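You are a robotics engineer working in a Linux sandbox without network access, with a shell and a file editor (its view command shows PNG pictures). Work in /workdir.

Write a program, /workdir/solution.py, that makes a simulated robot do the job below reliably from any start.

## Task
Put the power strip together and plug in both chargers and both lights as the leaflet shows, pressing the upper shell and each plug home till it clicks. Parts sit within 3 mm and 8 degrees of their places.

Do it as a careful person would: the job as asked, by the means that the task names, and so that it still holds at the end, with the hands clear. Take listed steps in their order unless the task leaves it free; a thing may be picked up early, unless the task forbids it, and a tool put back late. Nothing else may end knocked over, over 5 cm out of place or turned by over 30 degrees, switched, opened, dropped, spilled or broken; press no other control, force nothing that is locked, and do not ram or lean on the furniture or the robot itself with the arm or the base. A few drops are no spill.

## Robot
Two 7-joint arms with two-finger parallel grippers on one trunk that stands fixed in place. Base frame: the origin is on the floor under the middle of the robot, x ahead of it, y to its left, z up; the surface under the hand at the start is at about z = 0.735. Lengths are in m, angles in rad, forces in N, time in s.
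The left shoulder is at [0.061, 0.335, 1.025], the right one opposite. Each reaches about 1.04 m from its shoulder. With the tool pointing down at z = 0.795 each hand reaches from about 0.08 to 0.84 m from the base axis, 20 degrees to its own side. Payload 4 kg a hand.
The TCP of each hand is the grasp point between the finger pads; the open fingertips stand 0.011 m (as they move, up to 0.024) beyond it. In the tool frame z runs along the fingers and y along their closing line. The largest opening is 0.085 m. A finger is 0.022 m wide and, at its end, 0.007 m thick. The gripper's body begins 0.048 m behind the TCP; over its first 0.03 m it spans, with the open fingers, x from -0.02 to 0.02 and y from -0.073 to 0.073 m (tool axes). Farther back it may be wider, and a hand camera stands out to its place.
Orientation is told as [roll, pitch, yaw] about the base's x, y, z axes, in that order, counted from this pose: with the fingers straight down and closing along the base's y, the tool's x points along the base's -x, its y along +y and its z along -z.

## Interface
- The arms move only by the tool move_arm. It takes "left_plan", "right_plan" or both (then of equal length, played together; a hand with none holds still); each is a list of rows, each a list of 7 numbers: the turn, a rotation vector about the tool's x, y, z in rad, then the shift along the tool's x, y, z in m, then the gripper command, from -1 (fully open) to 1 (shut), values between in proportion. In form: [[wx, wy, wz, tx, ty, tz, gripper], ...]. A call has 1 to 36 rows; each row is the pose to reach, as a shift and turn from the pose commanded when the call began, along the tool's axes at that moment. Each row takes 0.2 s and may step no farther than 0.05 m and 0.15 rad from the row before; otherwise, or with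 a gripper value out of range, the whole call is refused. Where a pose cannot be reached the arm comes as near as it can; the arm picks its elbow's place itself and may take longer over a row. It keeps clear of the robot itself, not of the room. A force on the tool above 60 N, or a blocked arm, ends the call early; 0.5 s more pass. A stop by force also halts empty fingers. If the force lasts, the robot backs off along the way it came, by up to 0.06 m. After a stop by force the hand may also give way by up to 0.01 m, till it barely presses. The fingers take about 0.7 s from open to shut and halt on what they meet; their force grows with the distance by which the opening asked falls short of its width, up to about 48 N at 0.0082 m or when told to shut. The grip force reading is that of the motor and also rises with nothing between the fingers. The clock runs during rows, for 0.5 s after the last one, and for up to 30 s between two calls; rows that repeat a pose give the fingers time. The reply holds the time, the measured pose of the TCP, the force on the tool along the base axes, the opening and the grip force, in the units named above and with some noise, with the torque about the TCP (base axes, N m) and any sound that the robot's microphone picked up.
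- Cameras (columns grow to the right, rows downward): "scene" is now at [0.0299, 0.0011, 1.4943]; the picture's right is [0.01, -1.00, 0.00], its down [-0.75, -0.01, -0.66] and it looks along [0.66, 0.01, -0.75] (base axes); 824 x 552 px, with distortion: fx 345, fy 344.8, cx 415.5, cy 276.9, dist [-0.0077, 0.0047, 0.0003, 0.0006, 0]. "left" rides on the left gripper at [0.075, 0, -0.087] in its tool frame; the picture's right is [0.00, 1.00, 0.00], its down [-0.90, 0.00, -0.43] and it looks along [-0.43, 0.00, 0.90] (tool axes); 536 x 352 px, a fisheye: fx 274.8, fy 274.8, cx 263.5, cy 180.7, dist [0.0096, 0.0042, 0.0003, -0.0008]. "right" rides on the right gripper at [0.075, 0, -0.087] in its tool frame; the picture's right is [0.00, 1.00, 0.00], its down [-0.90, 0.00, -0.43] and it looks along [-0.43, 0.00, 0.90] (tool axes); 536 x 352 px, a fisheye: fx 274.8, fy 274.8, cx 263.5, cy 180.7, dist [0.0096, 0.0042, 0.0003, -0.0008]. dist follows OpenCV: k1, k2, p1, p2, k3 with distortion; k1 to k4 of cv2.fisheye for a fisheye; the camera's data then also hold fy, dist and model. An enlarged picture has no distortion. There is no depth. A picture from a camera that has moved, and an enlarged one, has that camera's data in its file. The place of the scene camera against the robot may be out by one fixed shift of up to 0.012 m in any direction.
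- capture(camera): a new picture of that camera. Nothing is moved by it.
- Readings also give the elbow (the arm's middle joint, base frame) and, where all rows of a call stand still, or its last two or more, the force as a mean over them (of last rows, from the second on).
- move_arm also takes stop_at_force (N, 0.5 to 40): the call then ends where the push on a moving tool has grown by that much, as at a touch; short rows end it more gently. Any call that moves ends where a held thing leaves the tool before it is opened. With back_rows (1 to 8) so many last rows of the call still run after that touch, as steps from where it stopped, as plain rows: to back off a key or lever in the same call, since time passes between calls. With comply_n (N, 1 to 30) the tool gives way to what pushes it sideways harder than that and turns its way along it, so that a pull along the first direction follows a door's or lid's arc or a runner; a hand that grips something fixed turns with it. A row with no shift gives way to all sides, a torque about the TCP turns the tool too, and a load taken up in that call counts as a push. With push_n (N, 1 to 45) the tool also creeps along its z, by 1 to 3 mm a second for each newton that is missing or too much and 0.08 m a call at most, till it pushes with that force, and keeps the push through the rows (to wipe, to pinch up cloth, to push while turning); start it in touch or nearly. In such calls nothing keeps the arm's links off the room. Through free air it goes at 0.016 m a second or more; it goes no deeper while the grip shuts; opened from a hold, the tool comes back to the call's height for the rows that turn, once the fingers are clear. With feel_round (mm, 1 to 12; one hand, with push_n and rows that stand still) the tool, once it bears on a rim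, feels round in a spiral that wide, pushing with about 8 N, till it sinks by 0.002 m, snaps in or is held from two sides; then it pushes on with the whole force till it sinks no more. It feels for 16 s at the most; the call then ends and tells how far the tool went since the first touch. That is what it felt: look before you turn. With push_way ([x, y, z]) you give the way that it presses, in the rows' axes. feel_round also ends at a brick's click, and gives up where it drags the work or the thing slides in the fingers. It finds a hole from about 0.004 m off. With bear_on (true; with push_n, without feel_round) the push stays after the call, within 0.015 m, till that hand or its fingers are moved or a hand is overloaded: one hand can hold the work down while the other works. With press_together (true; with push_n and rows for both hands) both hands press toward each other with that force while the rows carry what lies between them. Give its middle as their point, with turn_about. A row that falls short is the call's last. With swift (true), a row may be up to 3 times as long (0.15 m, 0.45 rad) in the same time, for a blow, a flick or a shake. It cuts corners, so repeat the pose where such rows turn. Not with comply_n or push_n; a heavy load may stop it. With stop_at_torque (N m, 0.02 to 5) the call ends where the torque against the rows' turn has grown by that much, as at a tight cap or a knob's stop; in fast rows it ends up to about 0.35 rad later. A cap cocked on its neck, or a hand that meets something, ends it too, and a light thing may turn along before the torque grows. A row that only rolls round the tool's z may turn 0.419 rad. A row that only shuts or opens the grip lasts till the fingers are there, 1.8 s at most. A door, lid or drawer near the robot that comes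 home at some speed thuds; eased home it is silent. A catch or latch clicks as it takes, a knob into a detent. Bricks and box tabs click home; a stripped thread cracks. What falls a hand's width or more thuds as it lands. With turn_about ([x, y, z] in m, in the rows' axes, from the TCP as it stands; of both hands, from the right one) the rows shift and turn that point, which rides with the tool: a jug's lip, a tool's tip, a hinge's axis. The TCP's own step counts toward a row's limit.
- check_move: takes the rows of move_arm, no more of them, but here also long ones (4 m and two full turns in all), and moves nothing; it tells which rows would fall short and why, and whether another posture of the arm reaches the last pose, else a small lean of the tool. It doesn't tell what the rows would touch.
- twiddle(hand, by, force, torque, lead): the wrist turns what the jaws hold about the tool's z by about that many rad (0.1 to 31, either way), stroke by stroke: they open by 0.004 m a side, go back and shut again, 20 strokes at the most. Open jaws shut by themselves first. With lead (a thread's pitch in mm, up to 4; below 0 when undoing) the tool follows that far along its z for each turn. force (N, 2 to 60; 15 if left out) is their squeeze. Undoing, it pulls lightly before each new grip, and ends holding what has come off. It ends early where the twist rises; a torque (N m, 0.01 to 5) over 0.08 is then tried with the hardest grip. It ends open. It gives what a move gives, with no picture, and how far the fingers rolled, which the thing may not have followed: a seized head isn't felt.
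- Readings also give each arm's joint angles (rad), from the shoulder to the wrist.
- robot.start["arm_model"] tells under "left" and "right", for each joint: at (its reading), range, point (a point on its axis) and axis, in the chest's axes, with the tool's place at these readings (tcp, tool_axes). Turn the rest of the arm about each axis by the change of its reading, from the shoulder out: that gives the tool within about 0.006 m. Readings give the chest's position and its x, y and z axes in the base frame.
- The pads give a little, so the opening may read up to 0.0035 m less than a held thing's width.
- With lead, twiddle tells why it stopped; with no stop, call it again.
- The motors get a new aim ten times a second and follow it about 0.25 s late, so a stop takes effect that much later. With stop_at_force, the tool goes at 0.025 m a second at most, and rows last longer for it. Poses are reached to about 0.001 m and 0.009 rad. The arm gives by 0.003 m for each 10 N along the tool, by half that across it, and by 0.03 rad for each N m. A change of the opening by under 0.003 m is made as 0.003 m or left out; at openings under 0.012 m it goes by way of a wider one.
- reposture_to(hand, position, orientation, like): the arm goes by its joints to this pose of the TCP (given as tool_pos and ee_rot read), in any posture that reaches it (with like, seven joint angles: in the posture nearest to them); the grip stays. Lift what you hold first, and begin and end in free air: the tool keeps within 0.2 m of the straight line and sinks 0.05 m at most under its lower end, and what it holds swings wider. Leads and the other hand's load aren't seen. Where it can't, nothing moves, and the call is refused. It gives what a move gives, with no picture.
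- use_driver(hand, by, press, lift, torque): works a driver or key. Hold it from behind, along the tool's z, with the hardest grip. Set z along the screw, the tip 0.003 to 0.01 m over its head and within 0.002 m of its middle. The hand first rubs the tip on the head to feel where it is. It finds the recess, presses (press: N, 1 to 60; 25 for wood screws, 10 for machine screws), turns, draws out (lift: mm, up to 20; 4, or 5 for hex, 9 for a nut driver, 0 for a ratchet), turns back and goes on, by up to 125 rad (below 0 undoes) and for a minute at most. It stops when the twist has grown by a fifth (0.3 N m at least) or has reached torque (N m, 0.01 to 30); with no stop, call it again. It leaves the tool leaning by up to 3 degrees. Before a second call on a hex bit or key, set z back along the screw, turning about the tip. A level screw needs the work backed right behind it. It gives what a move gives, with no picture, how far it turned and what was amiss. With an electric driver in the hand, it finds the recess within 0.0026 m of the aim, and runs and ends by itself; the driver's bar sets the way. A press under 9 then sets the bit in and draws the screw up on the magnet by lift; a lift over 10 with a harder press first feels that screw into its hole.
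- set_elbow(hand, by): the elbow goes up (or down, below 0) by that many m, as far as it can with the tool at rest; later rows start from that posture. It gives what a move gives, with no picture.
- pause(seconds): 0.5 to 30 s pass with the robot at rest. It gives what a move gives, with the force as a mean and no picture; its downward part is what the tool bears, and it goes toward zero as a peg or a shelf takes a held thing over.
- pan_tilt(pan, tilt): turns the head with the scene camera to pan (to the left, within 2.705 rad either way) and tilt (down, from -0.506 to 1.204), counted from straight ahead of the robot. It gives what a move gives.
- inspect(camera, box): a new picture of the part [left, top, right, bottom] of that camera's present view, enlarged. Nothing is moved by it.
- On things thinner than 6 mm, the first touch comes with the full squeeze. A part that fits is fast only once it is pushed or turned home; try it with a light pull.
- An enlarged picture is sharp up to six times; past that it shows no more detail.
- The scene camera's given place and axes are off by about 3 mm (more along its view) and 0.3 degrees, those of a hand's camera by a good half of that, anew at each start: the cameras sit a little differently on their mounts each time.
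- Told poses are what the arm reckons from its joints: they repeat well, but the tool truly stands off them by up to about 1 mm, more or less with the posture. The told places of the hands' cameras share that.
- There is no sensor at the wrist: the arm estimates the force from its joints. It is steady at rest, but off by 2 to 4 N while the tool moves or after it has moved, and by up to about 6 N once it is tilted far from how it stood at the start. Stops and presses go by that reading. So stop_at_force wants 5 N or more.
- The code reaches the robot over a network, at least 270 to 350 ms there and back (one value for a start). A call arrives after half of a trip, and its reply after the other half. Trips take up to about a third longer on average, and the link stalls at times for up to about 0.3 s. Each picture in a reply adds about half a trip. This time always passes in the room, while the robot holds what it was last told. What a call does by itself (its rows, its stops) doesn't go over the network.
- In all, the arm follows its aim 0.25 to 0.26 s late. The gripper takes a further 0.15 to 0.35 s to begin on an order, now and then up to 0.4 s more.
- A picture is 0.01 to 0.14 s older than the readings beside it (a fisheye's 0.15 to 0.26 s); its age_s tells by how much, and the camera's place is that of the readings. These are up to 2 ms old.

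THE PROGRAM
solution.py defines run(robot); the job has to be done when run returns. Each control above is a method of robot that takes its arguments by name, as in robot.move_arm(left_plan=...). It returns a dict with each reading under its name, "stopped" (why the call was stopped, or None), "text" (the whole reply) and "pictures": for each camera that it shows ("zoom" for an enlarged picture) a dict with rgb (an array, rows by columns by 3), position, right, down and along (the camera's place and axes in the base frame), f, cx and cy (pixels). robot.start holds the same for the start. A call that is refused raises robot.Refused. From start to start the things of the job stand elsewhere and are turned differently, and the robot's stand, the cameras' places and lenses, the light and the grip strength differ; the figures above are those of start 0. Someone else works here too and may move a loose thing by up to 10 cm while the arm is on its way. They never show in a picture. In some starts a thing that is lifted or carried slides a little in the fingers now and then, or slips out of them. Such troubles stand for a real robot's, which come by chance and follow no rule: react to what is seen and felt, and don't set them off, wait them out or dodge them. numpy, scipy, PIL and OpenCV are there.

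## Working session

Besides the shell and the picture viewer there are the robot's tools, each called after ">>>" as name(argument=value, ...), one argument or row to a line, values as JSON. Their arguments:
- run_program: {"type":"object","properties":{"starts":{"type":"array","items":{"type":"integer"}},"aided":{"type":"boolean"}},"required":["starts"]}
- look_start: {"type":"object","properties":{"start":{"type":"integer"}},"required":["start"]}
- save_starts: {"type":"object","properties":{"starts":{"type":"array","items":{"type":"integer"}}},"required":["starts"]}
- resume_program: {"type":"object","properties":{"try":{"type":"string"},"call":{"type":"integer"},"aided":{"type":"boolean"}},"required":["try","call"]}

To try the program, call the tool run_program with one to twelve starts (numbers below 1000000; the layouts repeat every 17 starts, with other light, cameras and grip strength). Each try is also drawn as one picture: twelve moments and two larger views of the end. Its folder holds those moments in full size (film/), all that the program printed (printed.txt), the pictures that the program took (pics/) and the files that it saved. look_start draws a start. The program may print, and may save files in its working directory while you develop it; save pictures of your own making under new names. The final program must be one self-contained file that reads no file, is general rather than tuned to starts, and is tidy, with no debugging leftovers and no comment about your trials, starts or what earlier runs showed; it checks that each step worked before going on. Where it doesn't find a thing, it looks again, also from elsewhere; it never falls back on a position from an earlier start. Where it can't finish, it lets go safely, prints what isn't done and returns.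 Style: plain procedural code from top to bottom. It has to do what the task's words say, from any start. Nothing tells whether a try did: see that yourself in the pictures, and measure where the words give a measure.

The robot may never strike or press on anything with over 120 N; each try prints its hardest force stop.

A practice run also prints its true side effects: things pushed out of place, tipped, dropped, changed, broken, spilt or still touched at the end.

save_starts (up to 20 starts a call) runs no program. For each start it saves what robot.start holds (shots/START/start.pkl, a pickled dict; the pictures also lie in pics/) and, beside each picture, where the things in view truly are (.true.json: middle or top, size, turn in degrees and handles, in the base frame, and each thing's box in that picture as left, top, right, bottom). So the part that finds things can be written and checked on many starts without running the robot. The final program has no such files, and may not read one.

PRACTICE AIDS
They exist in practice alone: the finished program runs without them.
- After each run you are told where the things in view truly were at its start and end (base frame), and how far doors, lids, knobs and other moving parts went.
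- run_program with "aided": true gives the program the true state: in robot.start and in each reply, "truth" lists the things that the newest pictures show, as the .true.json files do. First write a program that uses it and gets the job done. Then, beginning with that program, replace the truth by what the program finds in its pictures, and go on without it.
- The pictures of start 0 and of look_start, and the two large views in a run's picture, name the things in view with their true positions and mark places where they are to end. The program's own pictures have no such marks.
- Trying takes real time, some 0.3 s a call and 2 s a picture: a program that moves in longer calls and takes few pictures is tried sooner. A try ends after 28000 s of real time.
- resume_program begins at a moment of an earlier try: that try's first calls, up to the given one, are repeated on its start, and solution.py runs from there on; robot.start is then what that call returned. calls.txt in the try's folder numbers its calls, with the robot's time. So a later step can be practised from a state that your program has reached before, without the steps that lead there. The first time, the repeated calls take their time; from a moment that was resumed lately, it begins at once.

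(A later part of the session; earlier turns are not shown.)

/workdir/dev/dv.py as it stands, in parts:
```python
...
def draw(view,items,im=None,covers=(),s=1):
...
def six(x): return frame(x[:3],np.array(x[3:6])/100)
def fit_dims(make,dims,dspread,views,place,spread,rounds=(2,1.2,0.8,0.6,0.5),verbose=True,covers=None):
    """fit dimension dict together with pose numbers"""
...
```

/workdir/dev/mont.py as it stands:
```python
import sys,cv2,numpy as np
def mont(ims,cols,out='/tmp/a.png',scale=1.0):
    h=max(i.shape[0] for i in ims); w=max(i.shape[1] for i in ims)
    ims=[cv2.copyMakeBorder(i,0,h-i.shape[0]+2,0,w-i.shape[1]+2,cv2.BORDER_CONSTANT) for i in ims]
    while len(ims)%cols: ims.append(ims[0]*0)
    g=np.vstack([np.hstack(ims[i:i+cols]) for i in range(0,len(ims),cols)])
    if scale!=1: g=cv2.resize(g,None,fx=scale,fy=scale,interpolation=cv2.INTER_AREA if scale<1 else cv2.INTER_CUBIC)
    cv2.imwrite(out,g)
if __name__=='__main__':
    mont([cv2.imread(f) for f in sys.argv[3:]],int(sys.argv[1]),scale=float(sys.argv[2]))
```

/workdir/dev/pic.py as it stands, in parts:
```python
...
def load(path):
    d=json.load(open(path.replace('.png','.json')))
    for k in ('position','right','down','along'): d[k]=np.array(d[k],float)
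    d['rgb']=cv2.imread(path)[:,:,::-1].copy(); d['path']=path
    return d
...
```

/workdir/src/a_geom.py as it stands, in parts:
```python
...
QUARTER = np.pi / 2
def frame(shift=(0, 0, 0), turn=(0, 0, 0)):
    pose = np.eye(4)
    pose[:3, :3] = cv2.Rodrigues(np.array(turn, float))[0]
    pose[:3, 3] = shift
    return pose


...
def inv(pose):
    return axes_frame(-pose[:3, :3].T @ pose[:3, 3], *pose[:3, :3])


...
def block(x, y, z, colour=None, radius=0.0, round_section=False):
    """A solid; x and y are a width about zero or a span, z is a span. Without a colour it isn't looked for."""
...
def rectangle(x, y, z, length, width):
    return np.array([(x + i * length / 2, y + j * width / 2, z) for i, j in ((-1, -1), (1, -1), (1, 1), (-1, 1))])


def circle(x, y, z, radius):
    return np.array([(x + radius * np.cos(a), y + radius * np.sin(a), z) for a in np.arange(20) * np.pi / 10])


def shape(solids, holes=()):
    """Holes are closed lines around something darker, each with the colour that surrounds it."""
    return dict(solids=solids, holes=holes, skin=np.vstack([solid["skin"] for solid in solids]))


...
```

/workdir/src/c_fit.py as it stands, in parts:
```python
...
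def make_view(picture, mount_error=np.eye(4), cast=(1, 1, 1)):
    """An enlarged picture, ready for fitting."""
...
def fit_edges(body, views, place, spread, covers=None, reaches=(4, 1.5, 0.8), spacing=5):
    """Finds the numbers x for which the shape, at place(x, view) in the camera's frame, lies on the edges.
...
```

>>> run_program(
  starts=[7],
  aided=true,
)

```text
start 7: the program ran to its end; ended at 170 s after 95 calls; force stops 0; side effects: none; picture: runs/006_start7/film.png
truly, at the start (base frame, m): brass contact bar middle [0.715, 0.055, 0.751], turned -90.0 degrees; brass contact bar middle [0.775, 0.055, 0.751], turned -90.0 degrees; overload breaker middle [0.58, 0.295, 0.76], turned -84.0 degrees; rocker module middle [0.59, 0.23, 0.761], turned -95.0 degrees; charging module middle [0.67, 0.285, 0.759], turned -86.0 degrees; socket insert middle [0.76, 0.28, 0.759], turned -87.0 degrees; socket insert middle [0.75, 0.2, 0.759], turned -96.0 degrees; socket insert middle [0.8, -0.343, 0.754], turned -179.0 degrees; upper shell middle [0.67, 0.365, 0.759], turned 0.0 degrees; green travel charger middle [0.623, -0.268, 0.756], turned 75.0 degrees; pink travel charger middle [0.686, -0.235, 0.756], turned -98.0 degrees; orange night light middle [0.714, -0.326, 0.759], turned 91.0 degrees; purple stick lamp middle [0.75, -0.095, 0.777], turned -90.0 degrees; lower shell middle [0.61, 0.04, 0.75], turned -90.0 degrees; blue work board middle [0.67, 0.04, 0.748], turned -90.0 degrees
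truly, at the end (base frame, m): brass contact bar middle [0.715, 0.055, 0.751], turned -90.0 degrees; brass contact bar middle [0.775, 0.055, 0.751], turned -90.0 degrees; overload breaker middle [0.58, 0.295, 0.76], turned -84.0 degrees; rocker module middle [0.59, 0.23, 0.761], turned -95.0 degrees; charging module middle [0.67, 0.285, 0.759], turned -86.0 degrees; socket insert middle [0.76, 0.28, 0.759], turned -87.0 degrees; socket insert middle [0.75, 0.2, 0.759], turned -96.0 degrees; socket insert middle [0.8, -0.343, 0.754], turned -179.0 degrees; upper shell middle [0.67, 0.365, 0.759], turned 0.0 degrees; green travel charger middle [0.623, -0.268, 0.756], turned 76.0 degrees; pink travel charger middle [0.686, -0.235, 0.756], turned -99.0 degrees; orange night light middle [0.714, -0.326, 0.759], turned 91.0 degrees; purple stick lamp middle [0.75, -0.095, 0.777], turned -90.0 degrees; blue work board middle [0.67, 0.04, 0.748], turned -90.0 degrees; lower shell middle [0.61, 0.04, 0.75], turned -90.0 degrees; power strip leaflet middle [0.945, 0.04, 0.868], turned -90.0 degrees
'tilt': 0, 'foot_top_z': [0.735, 1.0]}], 'pictures': {}}
{'stopped': None, 'text': 'every row is in reach', 'every row is in reach': '', 'truth': [{'name': 'brass contact bar', 'centre': [0.715, 0.055, 0.751], 'size': [0.147, 0.003, 0.014], 'yaw': -90.0, 'tilt': 0, 'foot_top_z': [0.744, 0.757]}, {'name': 'brass contact bar', 'centre': [0.775, 0.055, 0.751], 'size': [0.147, 0.003, 0.014], 'yaw': -90.0, 'tilt': 0, 'foot_top_z': [0.744, 0.757]}, {'name': 'overload breaker', 'centre': [0.58, 0.295, 0.76], 'size': [0.014, 0.04, 0.033], 'yaw': -84.0, 'tilt': 0, 'foot_top_z': [0.744, 0.777]}, {'name': 'rocker module', 'centre': [0.59, 0.23, 0.761], 'size': [0.022, 0.04, 0.034], 'yaw': -95.0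, 'tilt': 0, 'foot_top_z': [0.744, 0.777]}, {'name': 'charging module', 'centre': [0.67, 0.285, 0.759], 'size': [0.03, 0.04, 0.03], 'yaw': -86.0, 'tilt': 0, 'foot_top_z': [0.744, 0.774]}, {'name': 'socket insert', 'centre': [0.76, 0.28, 0.759], 'size': [0.04, 0.04, 0.03], 'yaw': -87.0, 'tilt': 0, 'foot_top_z': [0.744, 0.774]}, {'name': 'socket insert', 'centre': [0.75, 0.2, 0.759], 'size': [0.04, 0.04, 0.03], 'yaw': -96.0, 'tilt': 0, 'foot_top_z': [0.744, 0.774]}, {'name': 'socket insert', 'centre': [0.8, -0.343, 0.754], 'size': [0.04, 0.04, 0.03], 'yaw': -179.0, 'tilt': 15, 'foot_top_z': [0.735, 0.774]}, {'name': 'upper shell', 'centre': [0.67, 0.365, 0.759], 'size': [0.27, 0.054, 0.03], 'yaw': 0.0, 'tilt': 0, 'foot_top_z': [0.744, 0.773]}, {'name': 'green travel charger', 'centre': [0.623, -0.268, 0.756], 'size': [0.024, 0.036, 0.055], 'yaw': 76.0, 'tilt': 90, 'foot_top_z': [0.744, 0.768]}, {'name': 'pink travel charger', 'centre': [0.686, -0.235, 0.756], 'size': [0.024, 0.036, 0.055], 'yaw': -99.0, 'tilt': 90, 'foot_top_z': [0.744, 0.768]}, {'name': 'orange night light', 'centre': [0.714, -0.326, 0.759], 'size': [0.03, 0.036, 0.059], 'yaw': 91.0, 'tilt': 90, 'foot_top_z': [0.744, 0.774]}, {'name': 'purple stick lamp', 'centre': [0.75, -0.095, 0.777], 'size': [0.012, 0.02, 0.061], 'yaw': -90.0, 'tilt': 0, 'foot_top_z': [0.747, 0.808]}, {'name': 'blue work board', 'centre': [0.67, 0.04, 0.748], 'size': [0.74, 0.3, 0.026], 'yaw': -90.0, 'tilt': 0, 'foot_top_z': [0.735, 0.761]}, {'name': 'lower shell', 'centre': [0.61, 0.04, 0.75], 'size': [0.27, 0.054, 0.012], 'yaw': -90.0, 'tilt': 0, 'foot_top_z': [0.744, 0.756]}, {'name': 'power strip leaflet', 'centre': [0.945, 0.04, 0.868], 'size': [0.42, 0.193, 0.265], 'yaw': -90.0, 'tilt': 0, 'foot_top_z': [0.735, 1.0]}], 'pictures':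 {}}
```

```bash
cd /workdir; ls runs; cut -c1-200 runs/006*/printed.txt | sed -n '1,12p;36,80p'
```

```text
002_start8
003_start5
004_start8
005_start13
006_start7
[[ -0.    -0.9   -0.43  75.13]
 [  1.     0.    -0.    -0.29]
 [  0.    -0.43   0.9  -88.23]
 [  0.     0.     0.     1.  ]] [[  0.    -0.9   -0.43  74.03]
 [  1.     0.    -0.    -0.4 ]
 [  0.    -0.43   0.9  -86.55]
 [  0.     0.     0.     1.  ]]
  #1 t3 r [ 401.3 -449.5 1000.6] err [1.3 0.5 0.6] [-1  4  7] F [0.4 0.  0.3] w 85.3 0N J [-1.   1.8  0.3  1.2  2.9]   
  #2 t5 l [609.7 129.8 829.6] err [-0.3 -0.2 -0.4] [-1 -2  3] F [ 0.5 -2.   0.3] w 85.3 0N J [-1.   1.2  0.9  1.3  2. ]   
  #3 pic 0 left f 902 cal
  #4 t9 l [610.6 130.3 830.2] err [0.6 0.3 0.2] [ 0 -3 -4] F [ 0.3 -2.5 -0.2] w 85.3 0N J [-0.7  1.2  0.7  1.2  0.8]   
  #5 pic 1 left f 1029 cal
  #29 pic 13 left f 1380 insert
  #30 t59 l [529.2 352.7 825.2] err [-0.1  0.3 -0.3] [-3  6  1] F [ 1.7 -1.7  1.1] w 85.3 0N J [-0.4  2.4  2.2  0.7  0.5]   
  #31 pic 14 left f 984 upper
  #32 t63 l [549.6  79.4 830.1] err [-0.4 -0.6  0.1] [-1 -2 -2] F [ 0.  -0.3 -0.6] w 85.3 0N J [-0.6  1.4  0.5  1.   0.7]   
  #33 t64 l [550.6  80.8 830.4] err [0.6 0.8 0.4] [-1 -2 -2] F [ 0.7 -0.8 -1. ] w 85.3 0N J [-0.6  1.4  0.5  1.   0.7]   
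  #34 t66 l [549.4  79.5 830. ] err [-0.6 -0.5  0. ] [-1 -2  7] F [ 0.1 -1.4 -0.2] w 85.3 0N J [-0.6  1.4  0.5  1.   0.7]   
  #35 t67 l [550.3  79.8 830.2] err [ 0.3 -0.2  0.2] [-2 -2 -2] F [ 0.4 -1.3 -0.5] w 85.3 0N J [-0.6  1.4  0.5  1.   0.7]   
  #36 t68 l [549.8  81.  829.6] err [-0.2  1.  -0.4] [ 4  3 -2] F [-0.6 -1.5 -0.4] w 85.3 0N J [-0.6  1.4  0.5  1.   0.7]   
  #37 t69 l [550.1  79.5 800. ] err [ 0.1 -0.5  0. ] [ 4  3 -2] F [-0.8 -2.1 -0.6] w 85.3 0N J [-0.6  1.4  0.6  1.   0.7]   
  #38 t70 l [550.   80.  800.2] err [0.  0.  0.2] [-6  2 -2] F [-0.2 -1.5 -0.5] w 85.3 0N J [-0.6  1.4  0.6  1.   0.7]   
  #39 t72 l [549.9  79.8 800.3] err [-0.1 -0.2  0.3] [ 4 -5  7] F [-1.  -2.2  0.1] w 85.3 0N J [-0.6  1.4  0.6  1.   0.7]   
  #40 t73 l [550.1  80.  800.3] err [0.1 0.  0.3] [-5  2 -2] F [-1.2 -1.8 -0.3] w 85.3 0N J [-0.6  1.4  0.6  1.   0.7]   
  #41 t75 l [550.3  80.  799. ] err [ 0.3  0.  -1. ] [ 3  4 -2] F [-0.8 -1.8  0.7] w 85.3 0N J [-0.6  1.4  0.6  1.   0.7]   
  #42 pic 15 left f 409 fingers
  #43 pic 16 scene f 2509 fingers
  #44 t77 l [549.3  80.4 779.9] err [-0.7  0.4 -0.1] [ 5 -3 -2] F [-0.9 -1.7 -0.5] w 85.3 0N J [-0.6  1.4  0.6  0.9  0.7]   
  #45 t80 l [551.3  79.3 758.1] err [ 1.3 -0.7  8.1] [ -5 -12   2] F [-0.3 -0.8  1.9] w 85.6 1N J [-0.6  1.5  0.6  0.9  0.6] {'stop_at_force': 6} stopped in row 10 (left hand): the force on the tool c

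  #46 t81 l [548.9  80.6 798.5] err [-1.1  0.6 -1.5] [0 7 3] F [-1.5 -0.4  0.1] w 85.3 0N J [-0.6  1.4  0.6  1.   0.7]   
  #47 t83 l [550.6  79.7 801. ] err [ 0.6 -0.3  1. ] [ 2  7 -7] F [-1.1 -0.5  0.6] w 40.0 0N J [-0.6  1.4  0.6  1.   0.7]   
  #48 pic 17 left f 635 fingers
  #49 pic 18 scene f 2509 fingers
  #50 t85 l [549.9  80.1 779.4] err [-0.1  0.1 -0.6] [ 2 -3  2] F [ 0.6 -0.3  0. ] w 40.0 0N J [-0.6  1.4  0.6  0.9  0.7]   
  #51 t87 l [550.   80.  766.7] err [ 0.   0.  16.7] [ 2 -3  2] F [-0.8 -0.3  3.1] w 40.0 0N J [-0.6  1.4  0.6  0.9  0.7] {'stop_at_force': 6} stopped in row 7 (left hand): the force on the tool chang

  #52 t88 l [550.5  80.3 800.2] err [0.5 0.3 0.2] [-5 -2  1] F [ 0.1 -0.9 -0.2] w 40.0 0N J [-0.6  1.4  0.6  1.   0.7]   
  #53 t90 l [549.8  79.9 799.8] err [-0.2 -0.1 -0.2] [-5 -2  1] F [ 0.2 -0.9 -0.2] w 0.0 37N J [-0.6  1.4  0.6  1.   0.7]   
  #54 pic 19 left f 1178 fingers
  #55 pic 20 scene f 2509 fingers
  #56 t92 l [549.4  79.7 779.6] err [-0.6 -0.3 -0.4] [ 4  2 -9] F [-0.3 -0.1  1.1] w 0.0 38N J [-0.6  1.4  0.6  0.9  0.7]   
  #57 t94 l [549.6  80.4 768. ] err [-0.4  0.4 18. ] [5 4 2] F [ 0.2 -0.6  2.3] w 0.0 38N J [-0.6  1.4  0.6  0.9  0.7] {'stop_at_force': 6} stopped in row 7 (left hand): the force on the tool changed 
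clock: 94.0
left_tool_pos: [0.5496, 0.0804, 0.768]
left_ee_rot: [0.004, -0.005, 1.573]
left_wrist_force: [0.2, -0.6, 2.3]
left_torque: [0.12, 0.16, 0.08]
left_grip_width: 0.0
left_gripper_force: 37.9
left_joint angles: [0.166, 0.965, -0.567, 1.44, 0.593, 0.916, 0.663]
left_elbow: [0.4, 0.28, 1.2671]
right_tool_pos: [0.4013, -0.4496, 1.0006]
right_ee_rot: [0.0, 0.004, -0.295]
right_wrist_force: [-0.1, 0.0, -0.1]
right_torque: [-0.06, -0.16, 0.0]
right_grip_width: 0.0853
```

```bash
cd /workdir; cat >> dev/dv.py <<'EOF'
import pickle
def LOG(run):
    d=glob.glob(f'/workdir/runs/{run:03d}_*')[0]; L=pickle.load(open(d+'/log.pkl','rb'))
    fs=sorted(glob.glob(d+'/pics/*_zoom.png'))
    if len(fs)!=len(L): print('pics',len(fs),'log',len(L))
    for e,f in zip(L,fs): e['path']=f
    return L
def LV(e,err=None):
    v=make_view(load(e['path']),e['err'] if err is None else err,e['cast']); v['tool']=e['tool']; v['width']=e['width']; return v
EOF
python3 - <<'EOF'
exec(open('/workdir/dev/dv.py').read())
L=LOG(6); print([(i,e['tag']) for i,e in enumerate(L)])
ims=[cv2.imread(L[i]['path']) for i in (16,18,21,22)]
mont([i[:, :] for i in ims],2,scale=0.9)
EOF
grep -A3 "'stopped'" runs/006*/printed.txt | cut -c1-700 | head -3; grep "stopped in row" runs/006*/printed.txt | head -1 | cut -c150-
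```

```text
[(0, 'cal'), (1, 'cal'), (2, 'cal'), (3, 'cal'), (4, 'jig'), (5, 'jig'), (6, 'jig'), (7, 'bar'), (8, 'breaker'), (9, 'rocker'), (10, 'rocker'), (11, 'usb'), (12, 'insert'), (13, 'insert'), (14, 'upper'), (15, 'fingers'), (16, 'fingers'), (17, 'fingers'), (18, 'fingers'), (19, 'fingers'), (20, 'fingers'), (21, 'fingers'), (22, 'fingers'), (23, 'cal'), (24, 'cal'), (25, 'cal'), (26, 'pink travel charger'), (27, 'pink travel charger'), (28, 'pink travel charger'), (29, 'pink travel charger'), (30, 'orange night light'), (31, 'orange night light'), (32, 'orange night light'), (33, 'orange night light'), (34, 'lamp'), (35, 'lamp'), (36, 'holders')]
{'stopped': None, 'text': 'right hand would fall short: row 2, 3 (row 2: joint 4 at its end (1 is at the shoulder); short by 0.134 m and 0.0 rad; another posture of the arm reaches the last pose)', 'right hand would fall short': 'row 2, 3 (row 2: joint 4 at its end (1 is at the shoulder); short by 0.134 m and 0.0 rad; another posture of the arm reaches the last pose)', 'truth': [{'name': 'brass contact bar', 'centre': [0.715, 0.055, 0.751], 'size': [0.147, 0.003, 0.014], 'yaw': -90.0, 'tilt': 0, 'foot_top_z': [0.744, 0.757]}, {'name': 'brass contact bar', 'centre': [0.775, 0.055, 0.751], 'size': [0.147, 0.003, 0.014], 'yaw': -90.0, 'tilt': 0, 'foot_top_z': [0.744, 0.757]}, {'name': 'overload
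{'stopped': None, 'text': 'every row is in reach', 'every row is in reach': '', 'truth': [{'name': 'brass contact bar', 'centre': [0.715, 0.055, 0.751], 'size': [0.147, 0.003, 0.014], 'yaw': -90.0, 'tilt': 0, 'foot_top_z': [0.744, 0.757]}, {'name': 'brass contact bar', 'centre': [0.775, 0.055, 0.751], 'size': [0.147, 0.003, 0.014], 'yaw': -90.0, 'tilt': 0, 'foot_top_z': [0.744, 0.757]}, {'name': 'overload breaker', 'centre': [0.58, 0.295, 0.76], 'size': [0.014, 0.04, 0.033], 'yaw': -84.0, 'tilt': 0, 'foot_top_z': [0.744, 0.777]}, {'name': 'rocker module', 'centre': [0.59, 0.23, 0.761], 'size': [0.022, 0.04, 0.034], 'yaw': -95.0, 'tilt': 0, 'foot_top_z': [0.744, 0.777]}, {'name': 'charging mo
pped in row 10 (left hand): the force on the tool changed by as much as was asked; the commanded pose now lies on the row's line, as far along as the tool got stopped in row 10 (left hand): the force on the tool changed by as much as was asked; the commanded pose now lies on the row's line, as far along as the tool got
```

View /tmp/a.png

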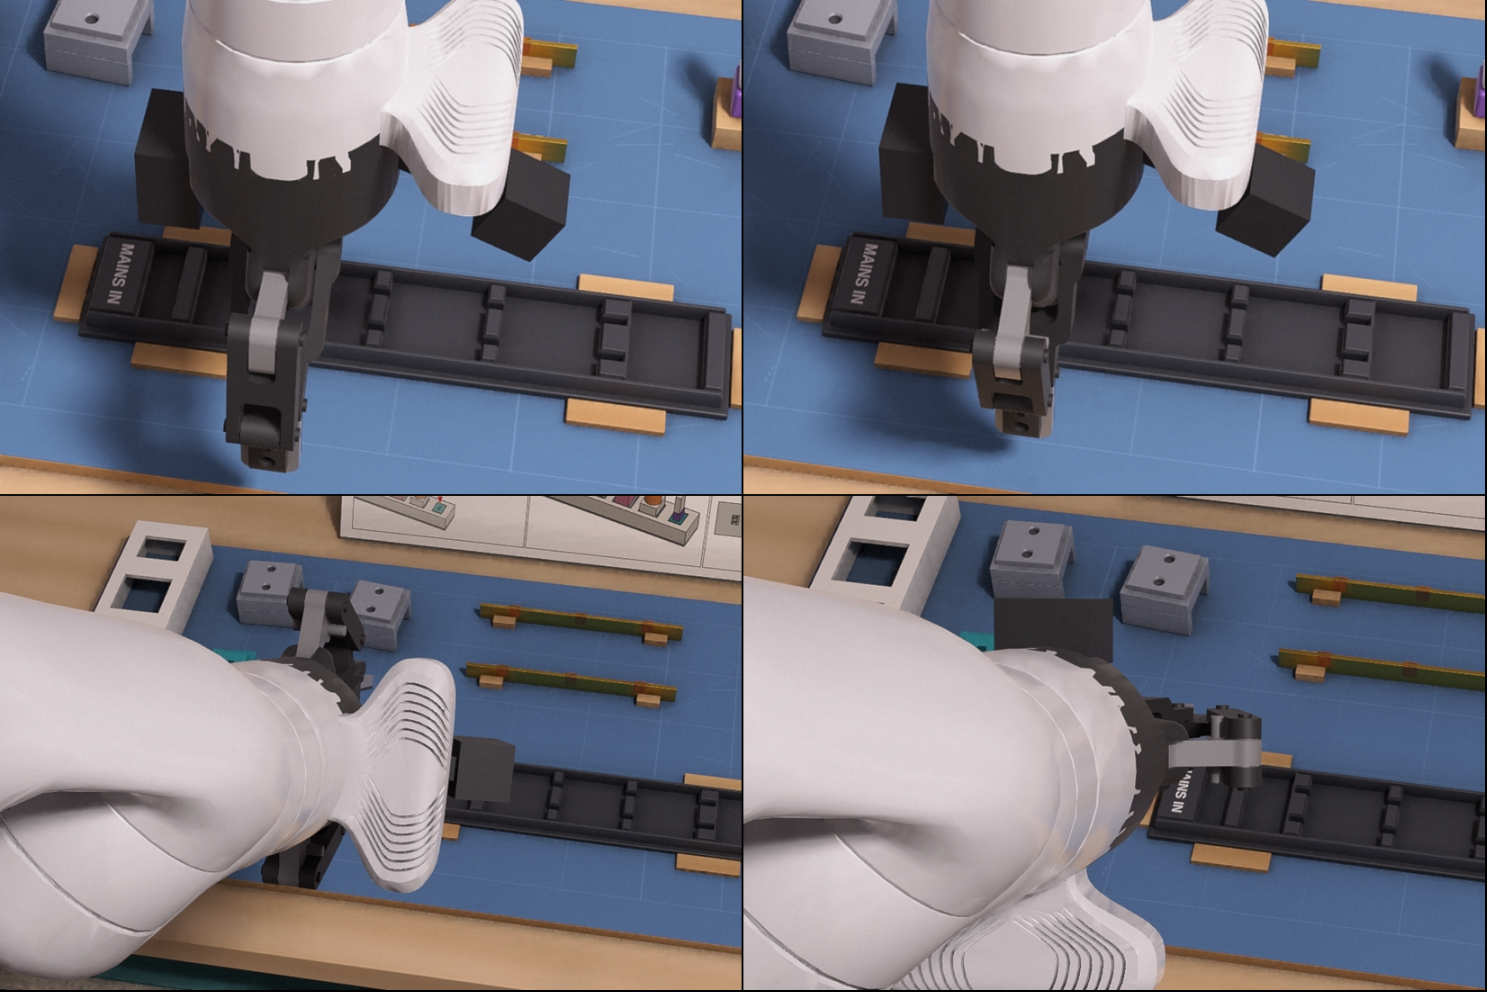

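```bash
cd /workdir; cat > dev/dims.py <<'EOF'
exec(open('/workdir/dev/dv.py').read())
import inspect
def defaults(f): return {k:v.default for k,v in inspect.signature(f).parameters.items()}
def P(x,y,yaw,z=744): return frame((x,y,z),(0,0,np.radians(yaw)))
def jig(h=4.5,x0=70.2,x1=109.8,y0=27.7,y1=38.7,e0=135.7,e1=146.7,ew=39.6):
    s=[block((i*x0,i*x1),(j*y0,j*y1),(h-.01,h),'wood') for i in (-1,1) for j in (-1,1)]+[block((i*e0,i*e1),ew,(h-.01,h),'wood') for i in (-1,1)]
    return shape(s+[block(265,49,(0,12))])
def breaker(a=14,b=40,h=25,ca=10,cb=14,ch=28,r=5,t=33):
    return shape([block(a,b,(0,h),'yellow'),block(ca,cb,(h,ch),'grey'),block(r,r,(ch,t),'yellow',0.6,True)])
def rocker(a=22,b=40,h=25,ca=16,cb=30,ch=29,ra=12,rb=24,t=30):
    return shape([block(a,b,(0,h),'grey'),block(ca,cb,(h,ch)),block(ra,rb,(t-.01,t),'red')])
def usb(a=30,b=40,h=25,ca=21.5,cb=30,ch=30,sa=5,sb=12.8):
    return shape([block(a,b,(0,h),'teal'),block(ca,cb,(h,ch),'teal')],[(rectangle(0,0,ch-.5,sa,sb),'teal')])
def insert(a=40,b=40,h=25,u=16,w=15,ca=34,cb=34,ch=30,r=2.6,p=9.5):
    return shape([block(a,b,(u,h),'grey'),block(a,(w,b/2),(0,u),'grey'),block(a,(-w,-b/2),(0,u),'grey'),block(ca,cb,(h,ch),'grey')],[(circle(0,j*p,ch-.7,r),'grey') for j in (-1,1)])
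def bar(a=148,b=3,h=13.5): return shape([block(a,b,(0,h),'brass')])
def multi(items,views,E0,espread,rounds=(2,1.5,1,0.7),shift=0.3):
    """joint: hand-eye + dims; items: (f,T,view ids,keys)"""
    pass
EOF
cat > /tmp/t.py <<'EOF'
exec(open('/workdir/dev/dims.py').read())
L=LOG(6); S=P(610,40,-90); ims=[]
def calib(ids):
    vs=[LV(L[i]) for i in ids]; idx={id(v):i for i,v in enumerate(vs)}
    def place(x,v):
        i=idx[id(v)]
        return inv(v['told']@six(x))@frame(x[6+3*i:9+3*i])@S
    sp=[2,2,2,.2,.2,.2]+[0.4]*(3*len(vs))
    x0,l,sh=fit_edges(jig(),vs,place,sp,reaches=(6,3,1.5)); print(x0[:6],sh)
    b,x,d=fit_dims(jig,defaults(jig),dict(h=2,x0=.5,x1=.5,y0=.5,y1=.5,e0=.5,e1=.5,ew=.5),vs,lambda x,v:place(x+x0,v),sp,rounds=(1,0.7),verbose=False)
    x=x+x0; print(x[:6],{k:round(v,2) for k,v in d.items()}); print(x[6:].reshape(-1,3).T)
    return six(x)
E=calib(range(7)); ER=calib((23,24,25))
pickle.dump((E,ER),open('/tmp/E6.pkl','wb'))
for f,T,ns,keys in [(breaker,P(580,295,-84),(8,),'h ch t'),(rocker,P(590,230,-95),(9,10),'h t'),(usb,P(670,285,-86),(11,),'h ca cb ch sa sb'),(insert,P(750,200,-96),(12,13),'h u w ca cb ch r'),(bar,P(715,55,-90),(7,),'a h')]:
    vs=[LV(L[n],E) for n in ns]; idx={id(v):i for i,v in enumerate(vs)}
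    def place(x,v):
        i=idx[id(v)]
        return inv(v['pose'])@frame(x[3*i:3+3*i])@T
    sp=[0.5]*(3*len(vs))
    x0,l,sh=fit_edges(f(),vs,place,sp,reaches=(3,1.5))
    b,x,d=fit_dims(f,defaults(f),{k:1.5 for k in keys.split()},vs,lambda x,v:place(x+x0,v),sp,rounds=(2,1.5,1,0.6),verbose=False)
    print(f.__name__,(x+x0),' '.join(f'{k}={d[k]:.2f}' for k in keys.split()))
    ims+=[draw(v,[(b,v['pose']@place(x+x0,v))]) for v in vs]
ims+=[cv2.imread(L[i]['path']) for i in (4,14,34,35,36)]
mont(ims,4,scale=0.75)
EOF
time python3 /tmp/t.py
```

```text
[ 1.07  2.02  0.02  0.15  0.27 -0.45] 0.5523891143532563
[ 0.43  2.38  0.23  0.31  0.59 -0.43] {'h': np.float64(4.75), 'x0': np.float64(70.14), 'x1': np.float64(109.67), 'y0': np.float64(27.62), 'y1': np.float64(38.64), 'e0': np.float64(135.39), 'e1': np.float64(146.47), 'ew': np.float64(39.62)}
[[ 0.88  0.07  0.31  0.98  0.82  0.14 -0.26]
 [ 0.23 -0.24 -0.95 -0.38 -1.34 -0.97 -0.68]
 [-0.33 -0.46 -0.23  0.04  0.29 -0.26  0.28]]
[-1.33 -0.54  0.47  0.01 -0.07  0.09] 0.5817695555940227
[-1.3  -0.6   0.5   0.01 -0.09  0.12] {'h': np.float64(4.34), 'x0': np.float64(70.22), 'x1': np.float64(109.89), 'y0': np.float64(27.75), 'y1': np.float64(38.74), 'e0': np.float64(135.67), 'e1': np.float64(146.69), 'ew': np.float64(39.67)}
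[[ 0.1   0.2   0.51]
 [-0.61 -0.33 -0.39]
 [-0.01  0.07 -0.04]]
breaker [ 1.84 -0.9   1.77] h=24.07 ch=26.46 t=31.39
rocker [ 2.4  -0.28  0.99  0.69  0.35  1.93] h=24.77 t=29.10
usb [ 2.   -0.34  1.84] h=23.77 ca=20.55 cb=27.76 ch=28.17 sa=5.00 sb=12.80
insert [ 1.9  -0.52  2.67  0.41  0.44  2.93] h=23.78 u=14.20 w=14.39 ca=33.14 cb=33.11 ch=28.18 r=2.60
bar [ 1.36 -0.67  1.07] a=146.82 h=12.70
real	0m10.830s
user	0m10.502s
sys	0m0.296s
```

View /tmp/a.png

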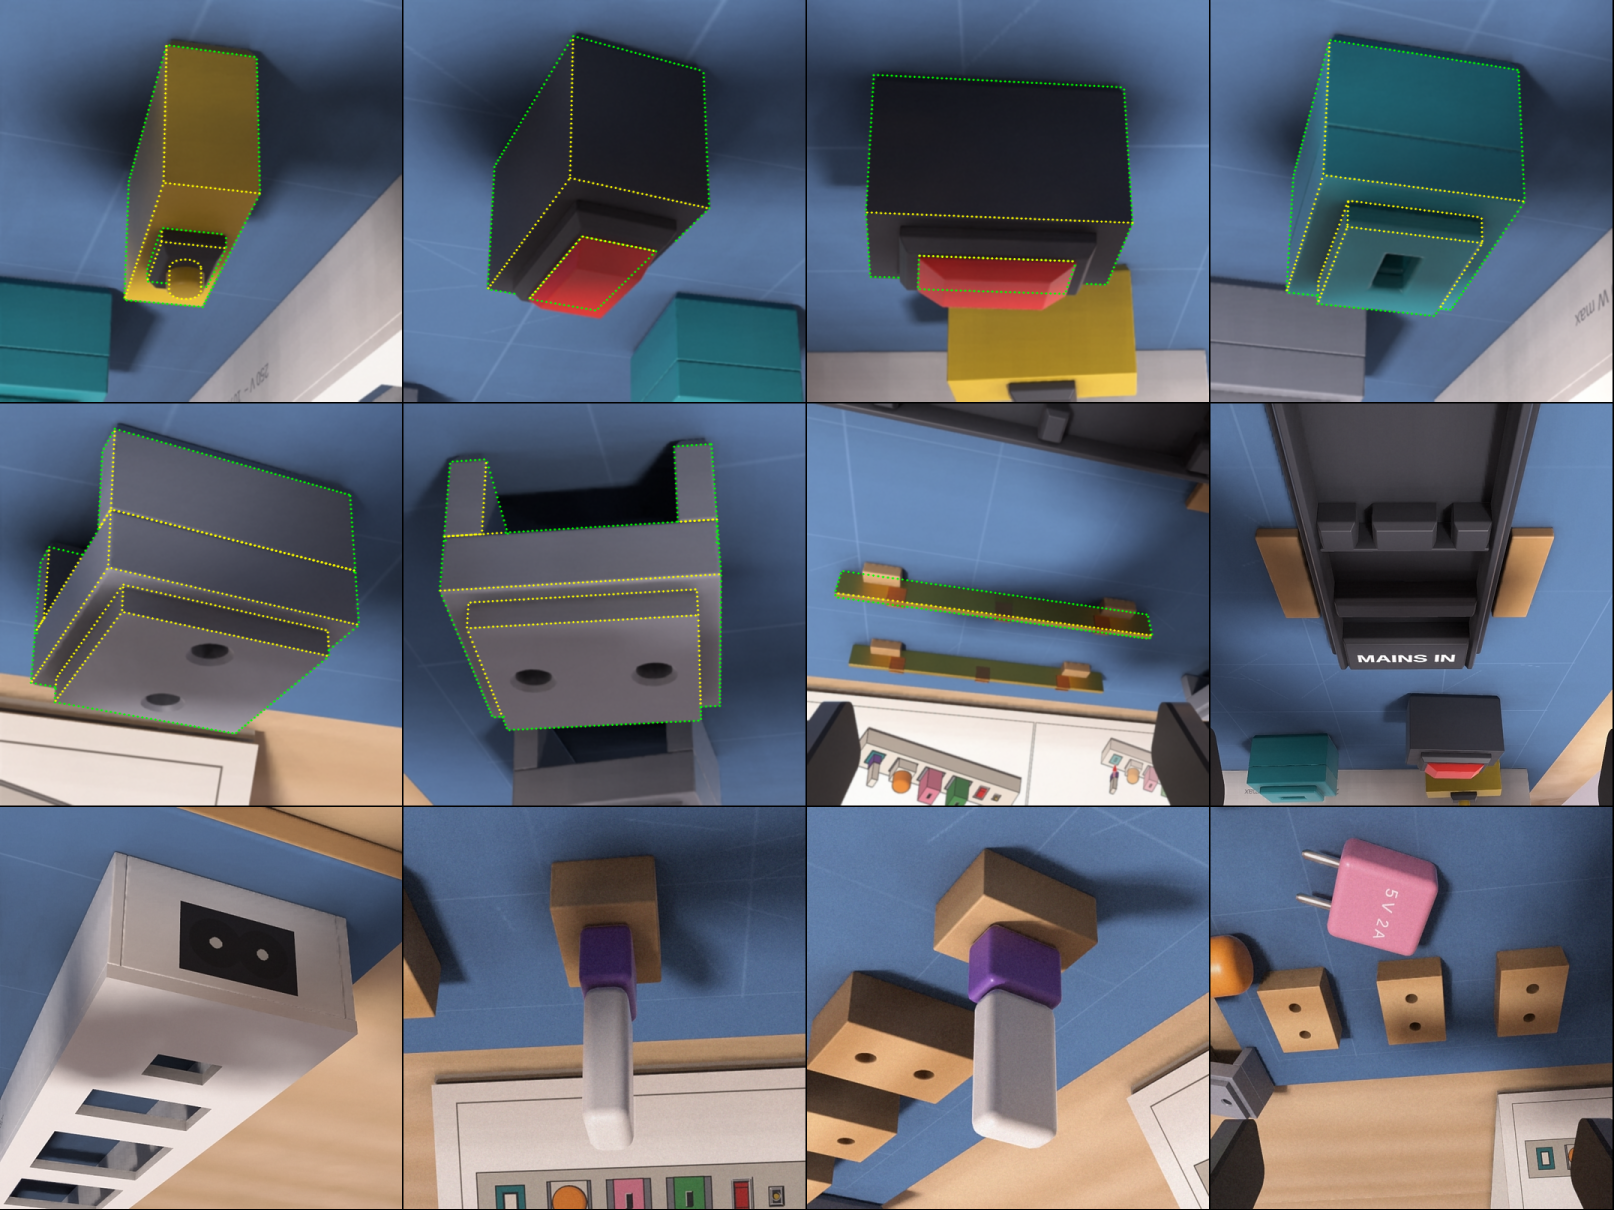

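```bash
cd /workdir; cat >> dev/dims.py <<'EOF'
def pins(l,d,p): return [block(d,(j*p-d/2,j*p+d/2),(-l,2),'grey',d/2-.01,True) for j in (-1,1)]
def charger(a=24,b=36,h=37,r=3,l=18,d=4,p=9.5,pa=5.5,pb=12.5,col='pink'):
    return shape([block(a,b,(0,h),col,r)]+pins(l,d,p),[(rectangle(0,0,h,pa,pb),col)])
def night(a=30,b=36,h=16,r=3,D=27,t=41,R=8,l=18,d=4,p=9.5):
    return shape([block(a,b,(0,h),'grey',r),block(D,D,(h-R,t),'orange',R,True)]+pins(l,d,p))
def lamp(a=12,b=20,h=14,r=2,c=10,e=17,t=50,R=2):
    return shape([block(a,b,(0,h),'purple',r),block(c,e,(h-R,t),'grey',R)])
def holders(a=32,b=44,h=17,x1=200,x2=260,x3=320,y=140,r=2.8,la=22,lb=30,lh=14,x0=135):
    return shape([block((x-a/2,x+a/2),(y-b/2,y+b/2),(0,h),'wood') for x in (x1,x2,x3)]+[block((x0-la/2,x0+la/2),(y-lb/2,y+lb/2),(0,lh),'wood')],[(circle(x,y+j*9.5,h,r),'wood') for x in (x1,x2,x3) for j in (-1,1)])
EOF
cat > /tmp/t.py <<'EOF'
exec(open('/workdir/dev/dims.py').read())
L=LOG(6); E,ER=pickle.load(open('/tmp/E6.pkl','rb')); ims=[]
def lying(c,yaw,mid): return frame(c,(0,0,yaw))@frame(turn=(0,QUARTER,0))@frame((0,0,-mid))
for f,Ts,ns,keys in [(charger,[lying((686,-235,756),np.radians(-98+90*k),9.5) for k in range(4)],(26,27,28,29),'a b h r l d p pa pb'),(night,[lying((714,-326,759),np.radians(91+90*k),11.5) for k in range(4)],(30,31,32,33),'a b h r D t R l d p'),(lamp,[P(750,-95,-90,758)],(34,35),'a b h r c e t R'),(holders,[P(610,40,-90)],(36,34,35),'a b h x1 x2 x3 y la lb lh x0')]:
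    vs=[LV(L[n],ER) for n in ns]; idx={id(v):i for i,v in enumerate(vs)}
    best=None
    for T in Ts:
        def place(x,v,T=T):
            i=idx[id(v)]
            return inv(v['pose'])@frame(x[6+3*i:9+3*i])@T@six(x)
        sp=([2,2,2,2,2,2] if f!=holders else [.5,.5,.5,.01,.01,.01])+[0.4]*(3*len(vs))
        x0,l,sh=fit_edges(f(),vs,place,sp,reaches=(5,3,1.5))
        if best is None or sh>best[0]: best=(sh,x0,place)
    sh,x0,place=best
    b,x,d=fit_dims(f,defaults(f),{k:(0.2 if k in 'ab' and f!=holders else 2) for k in keys.split()},vs,lambda x,v:place(x+x0,v),sp,rounds=(3,2,1.5,1,0.6),verbose=False)
    print(f.__name__,round(sh,2),(x+x0)[:6],' '.join(f'{k}={d[k]:.2f}' for k in keys.split()))
    ims+=[draw(v,[(b,v['pose']@place(x+x0,v))]) for v in vs[:4 if f!=holders else 2]]
mont(ims,4,scale=0.7)
EOF
time python3 /tmp/t.py
```

```text
charger 0.09 [-1.23  2.42 -2.59 25.52  1.96 -0.5 ] a=23.77 b=36.01 h=39.95 r=4.33 l=14.62 d=1.92 p=9.51 pa=4.96 pb=11.17
night 0.23 [-0.44 -0.18 -3.93 -3.06  0.79  0.82] a=29.91 b=35.85 h=18.02 r=4.11 D=27.10 t=41.70 R=5.71 l=15.19 d=1.70 p=9.47
lamp 0.45 [ 1.26  1.03 -0.07  0.84 -1.05 -1.35] a=11.68 b=19.92 h=16.24 r=1.96 c=10.20 e=18.13 t=50.38 R=3.14
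holders 0.4 [ 0.89  0.17  0.91  0.   -0.01  0.  ] a=31.85 b=43.77 h=16.43 x1=199.59 x2=259.39 x3=319.32 y=139.86 la=23.81 lb=31.62 lh=13.31 x0=134.80
real	0m6.317s
user	0m6.172s
sys	0m0.128s
```

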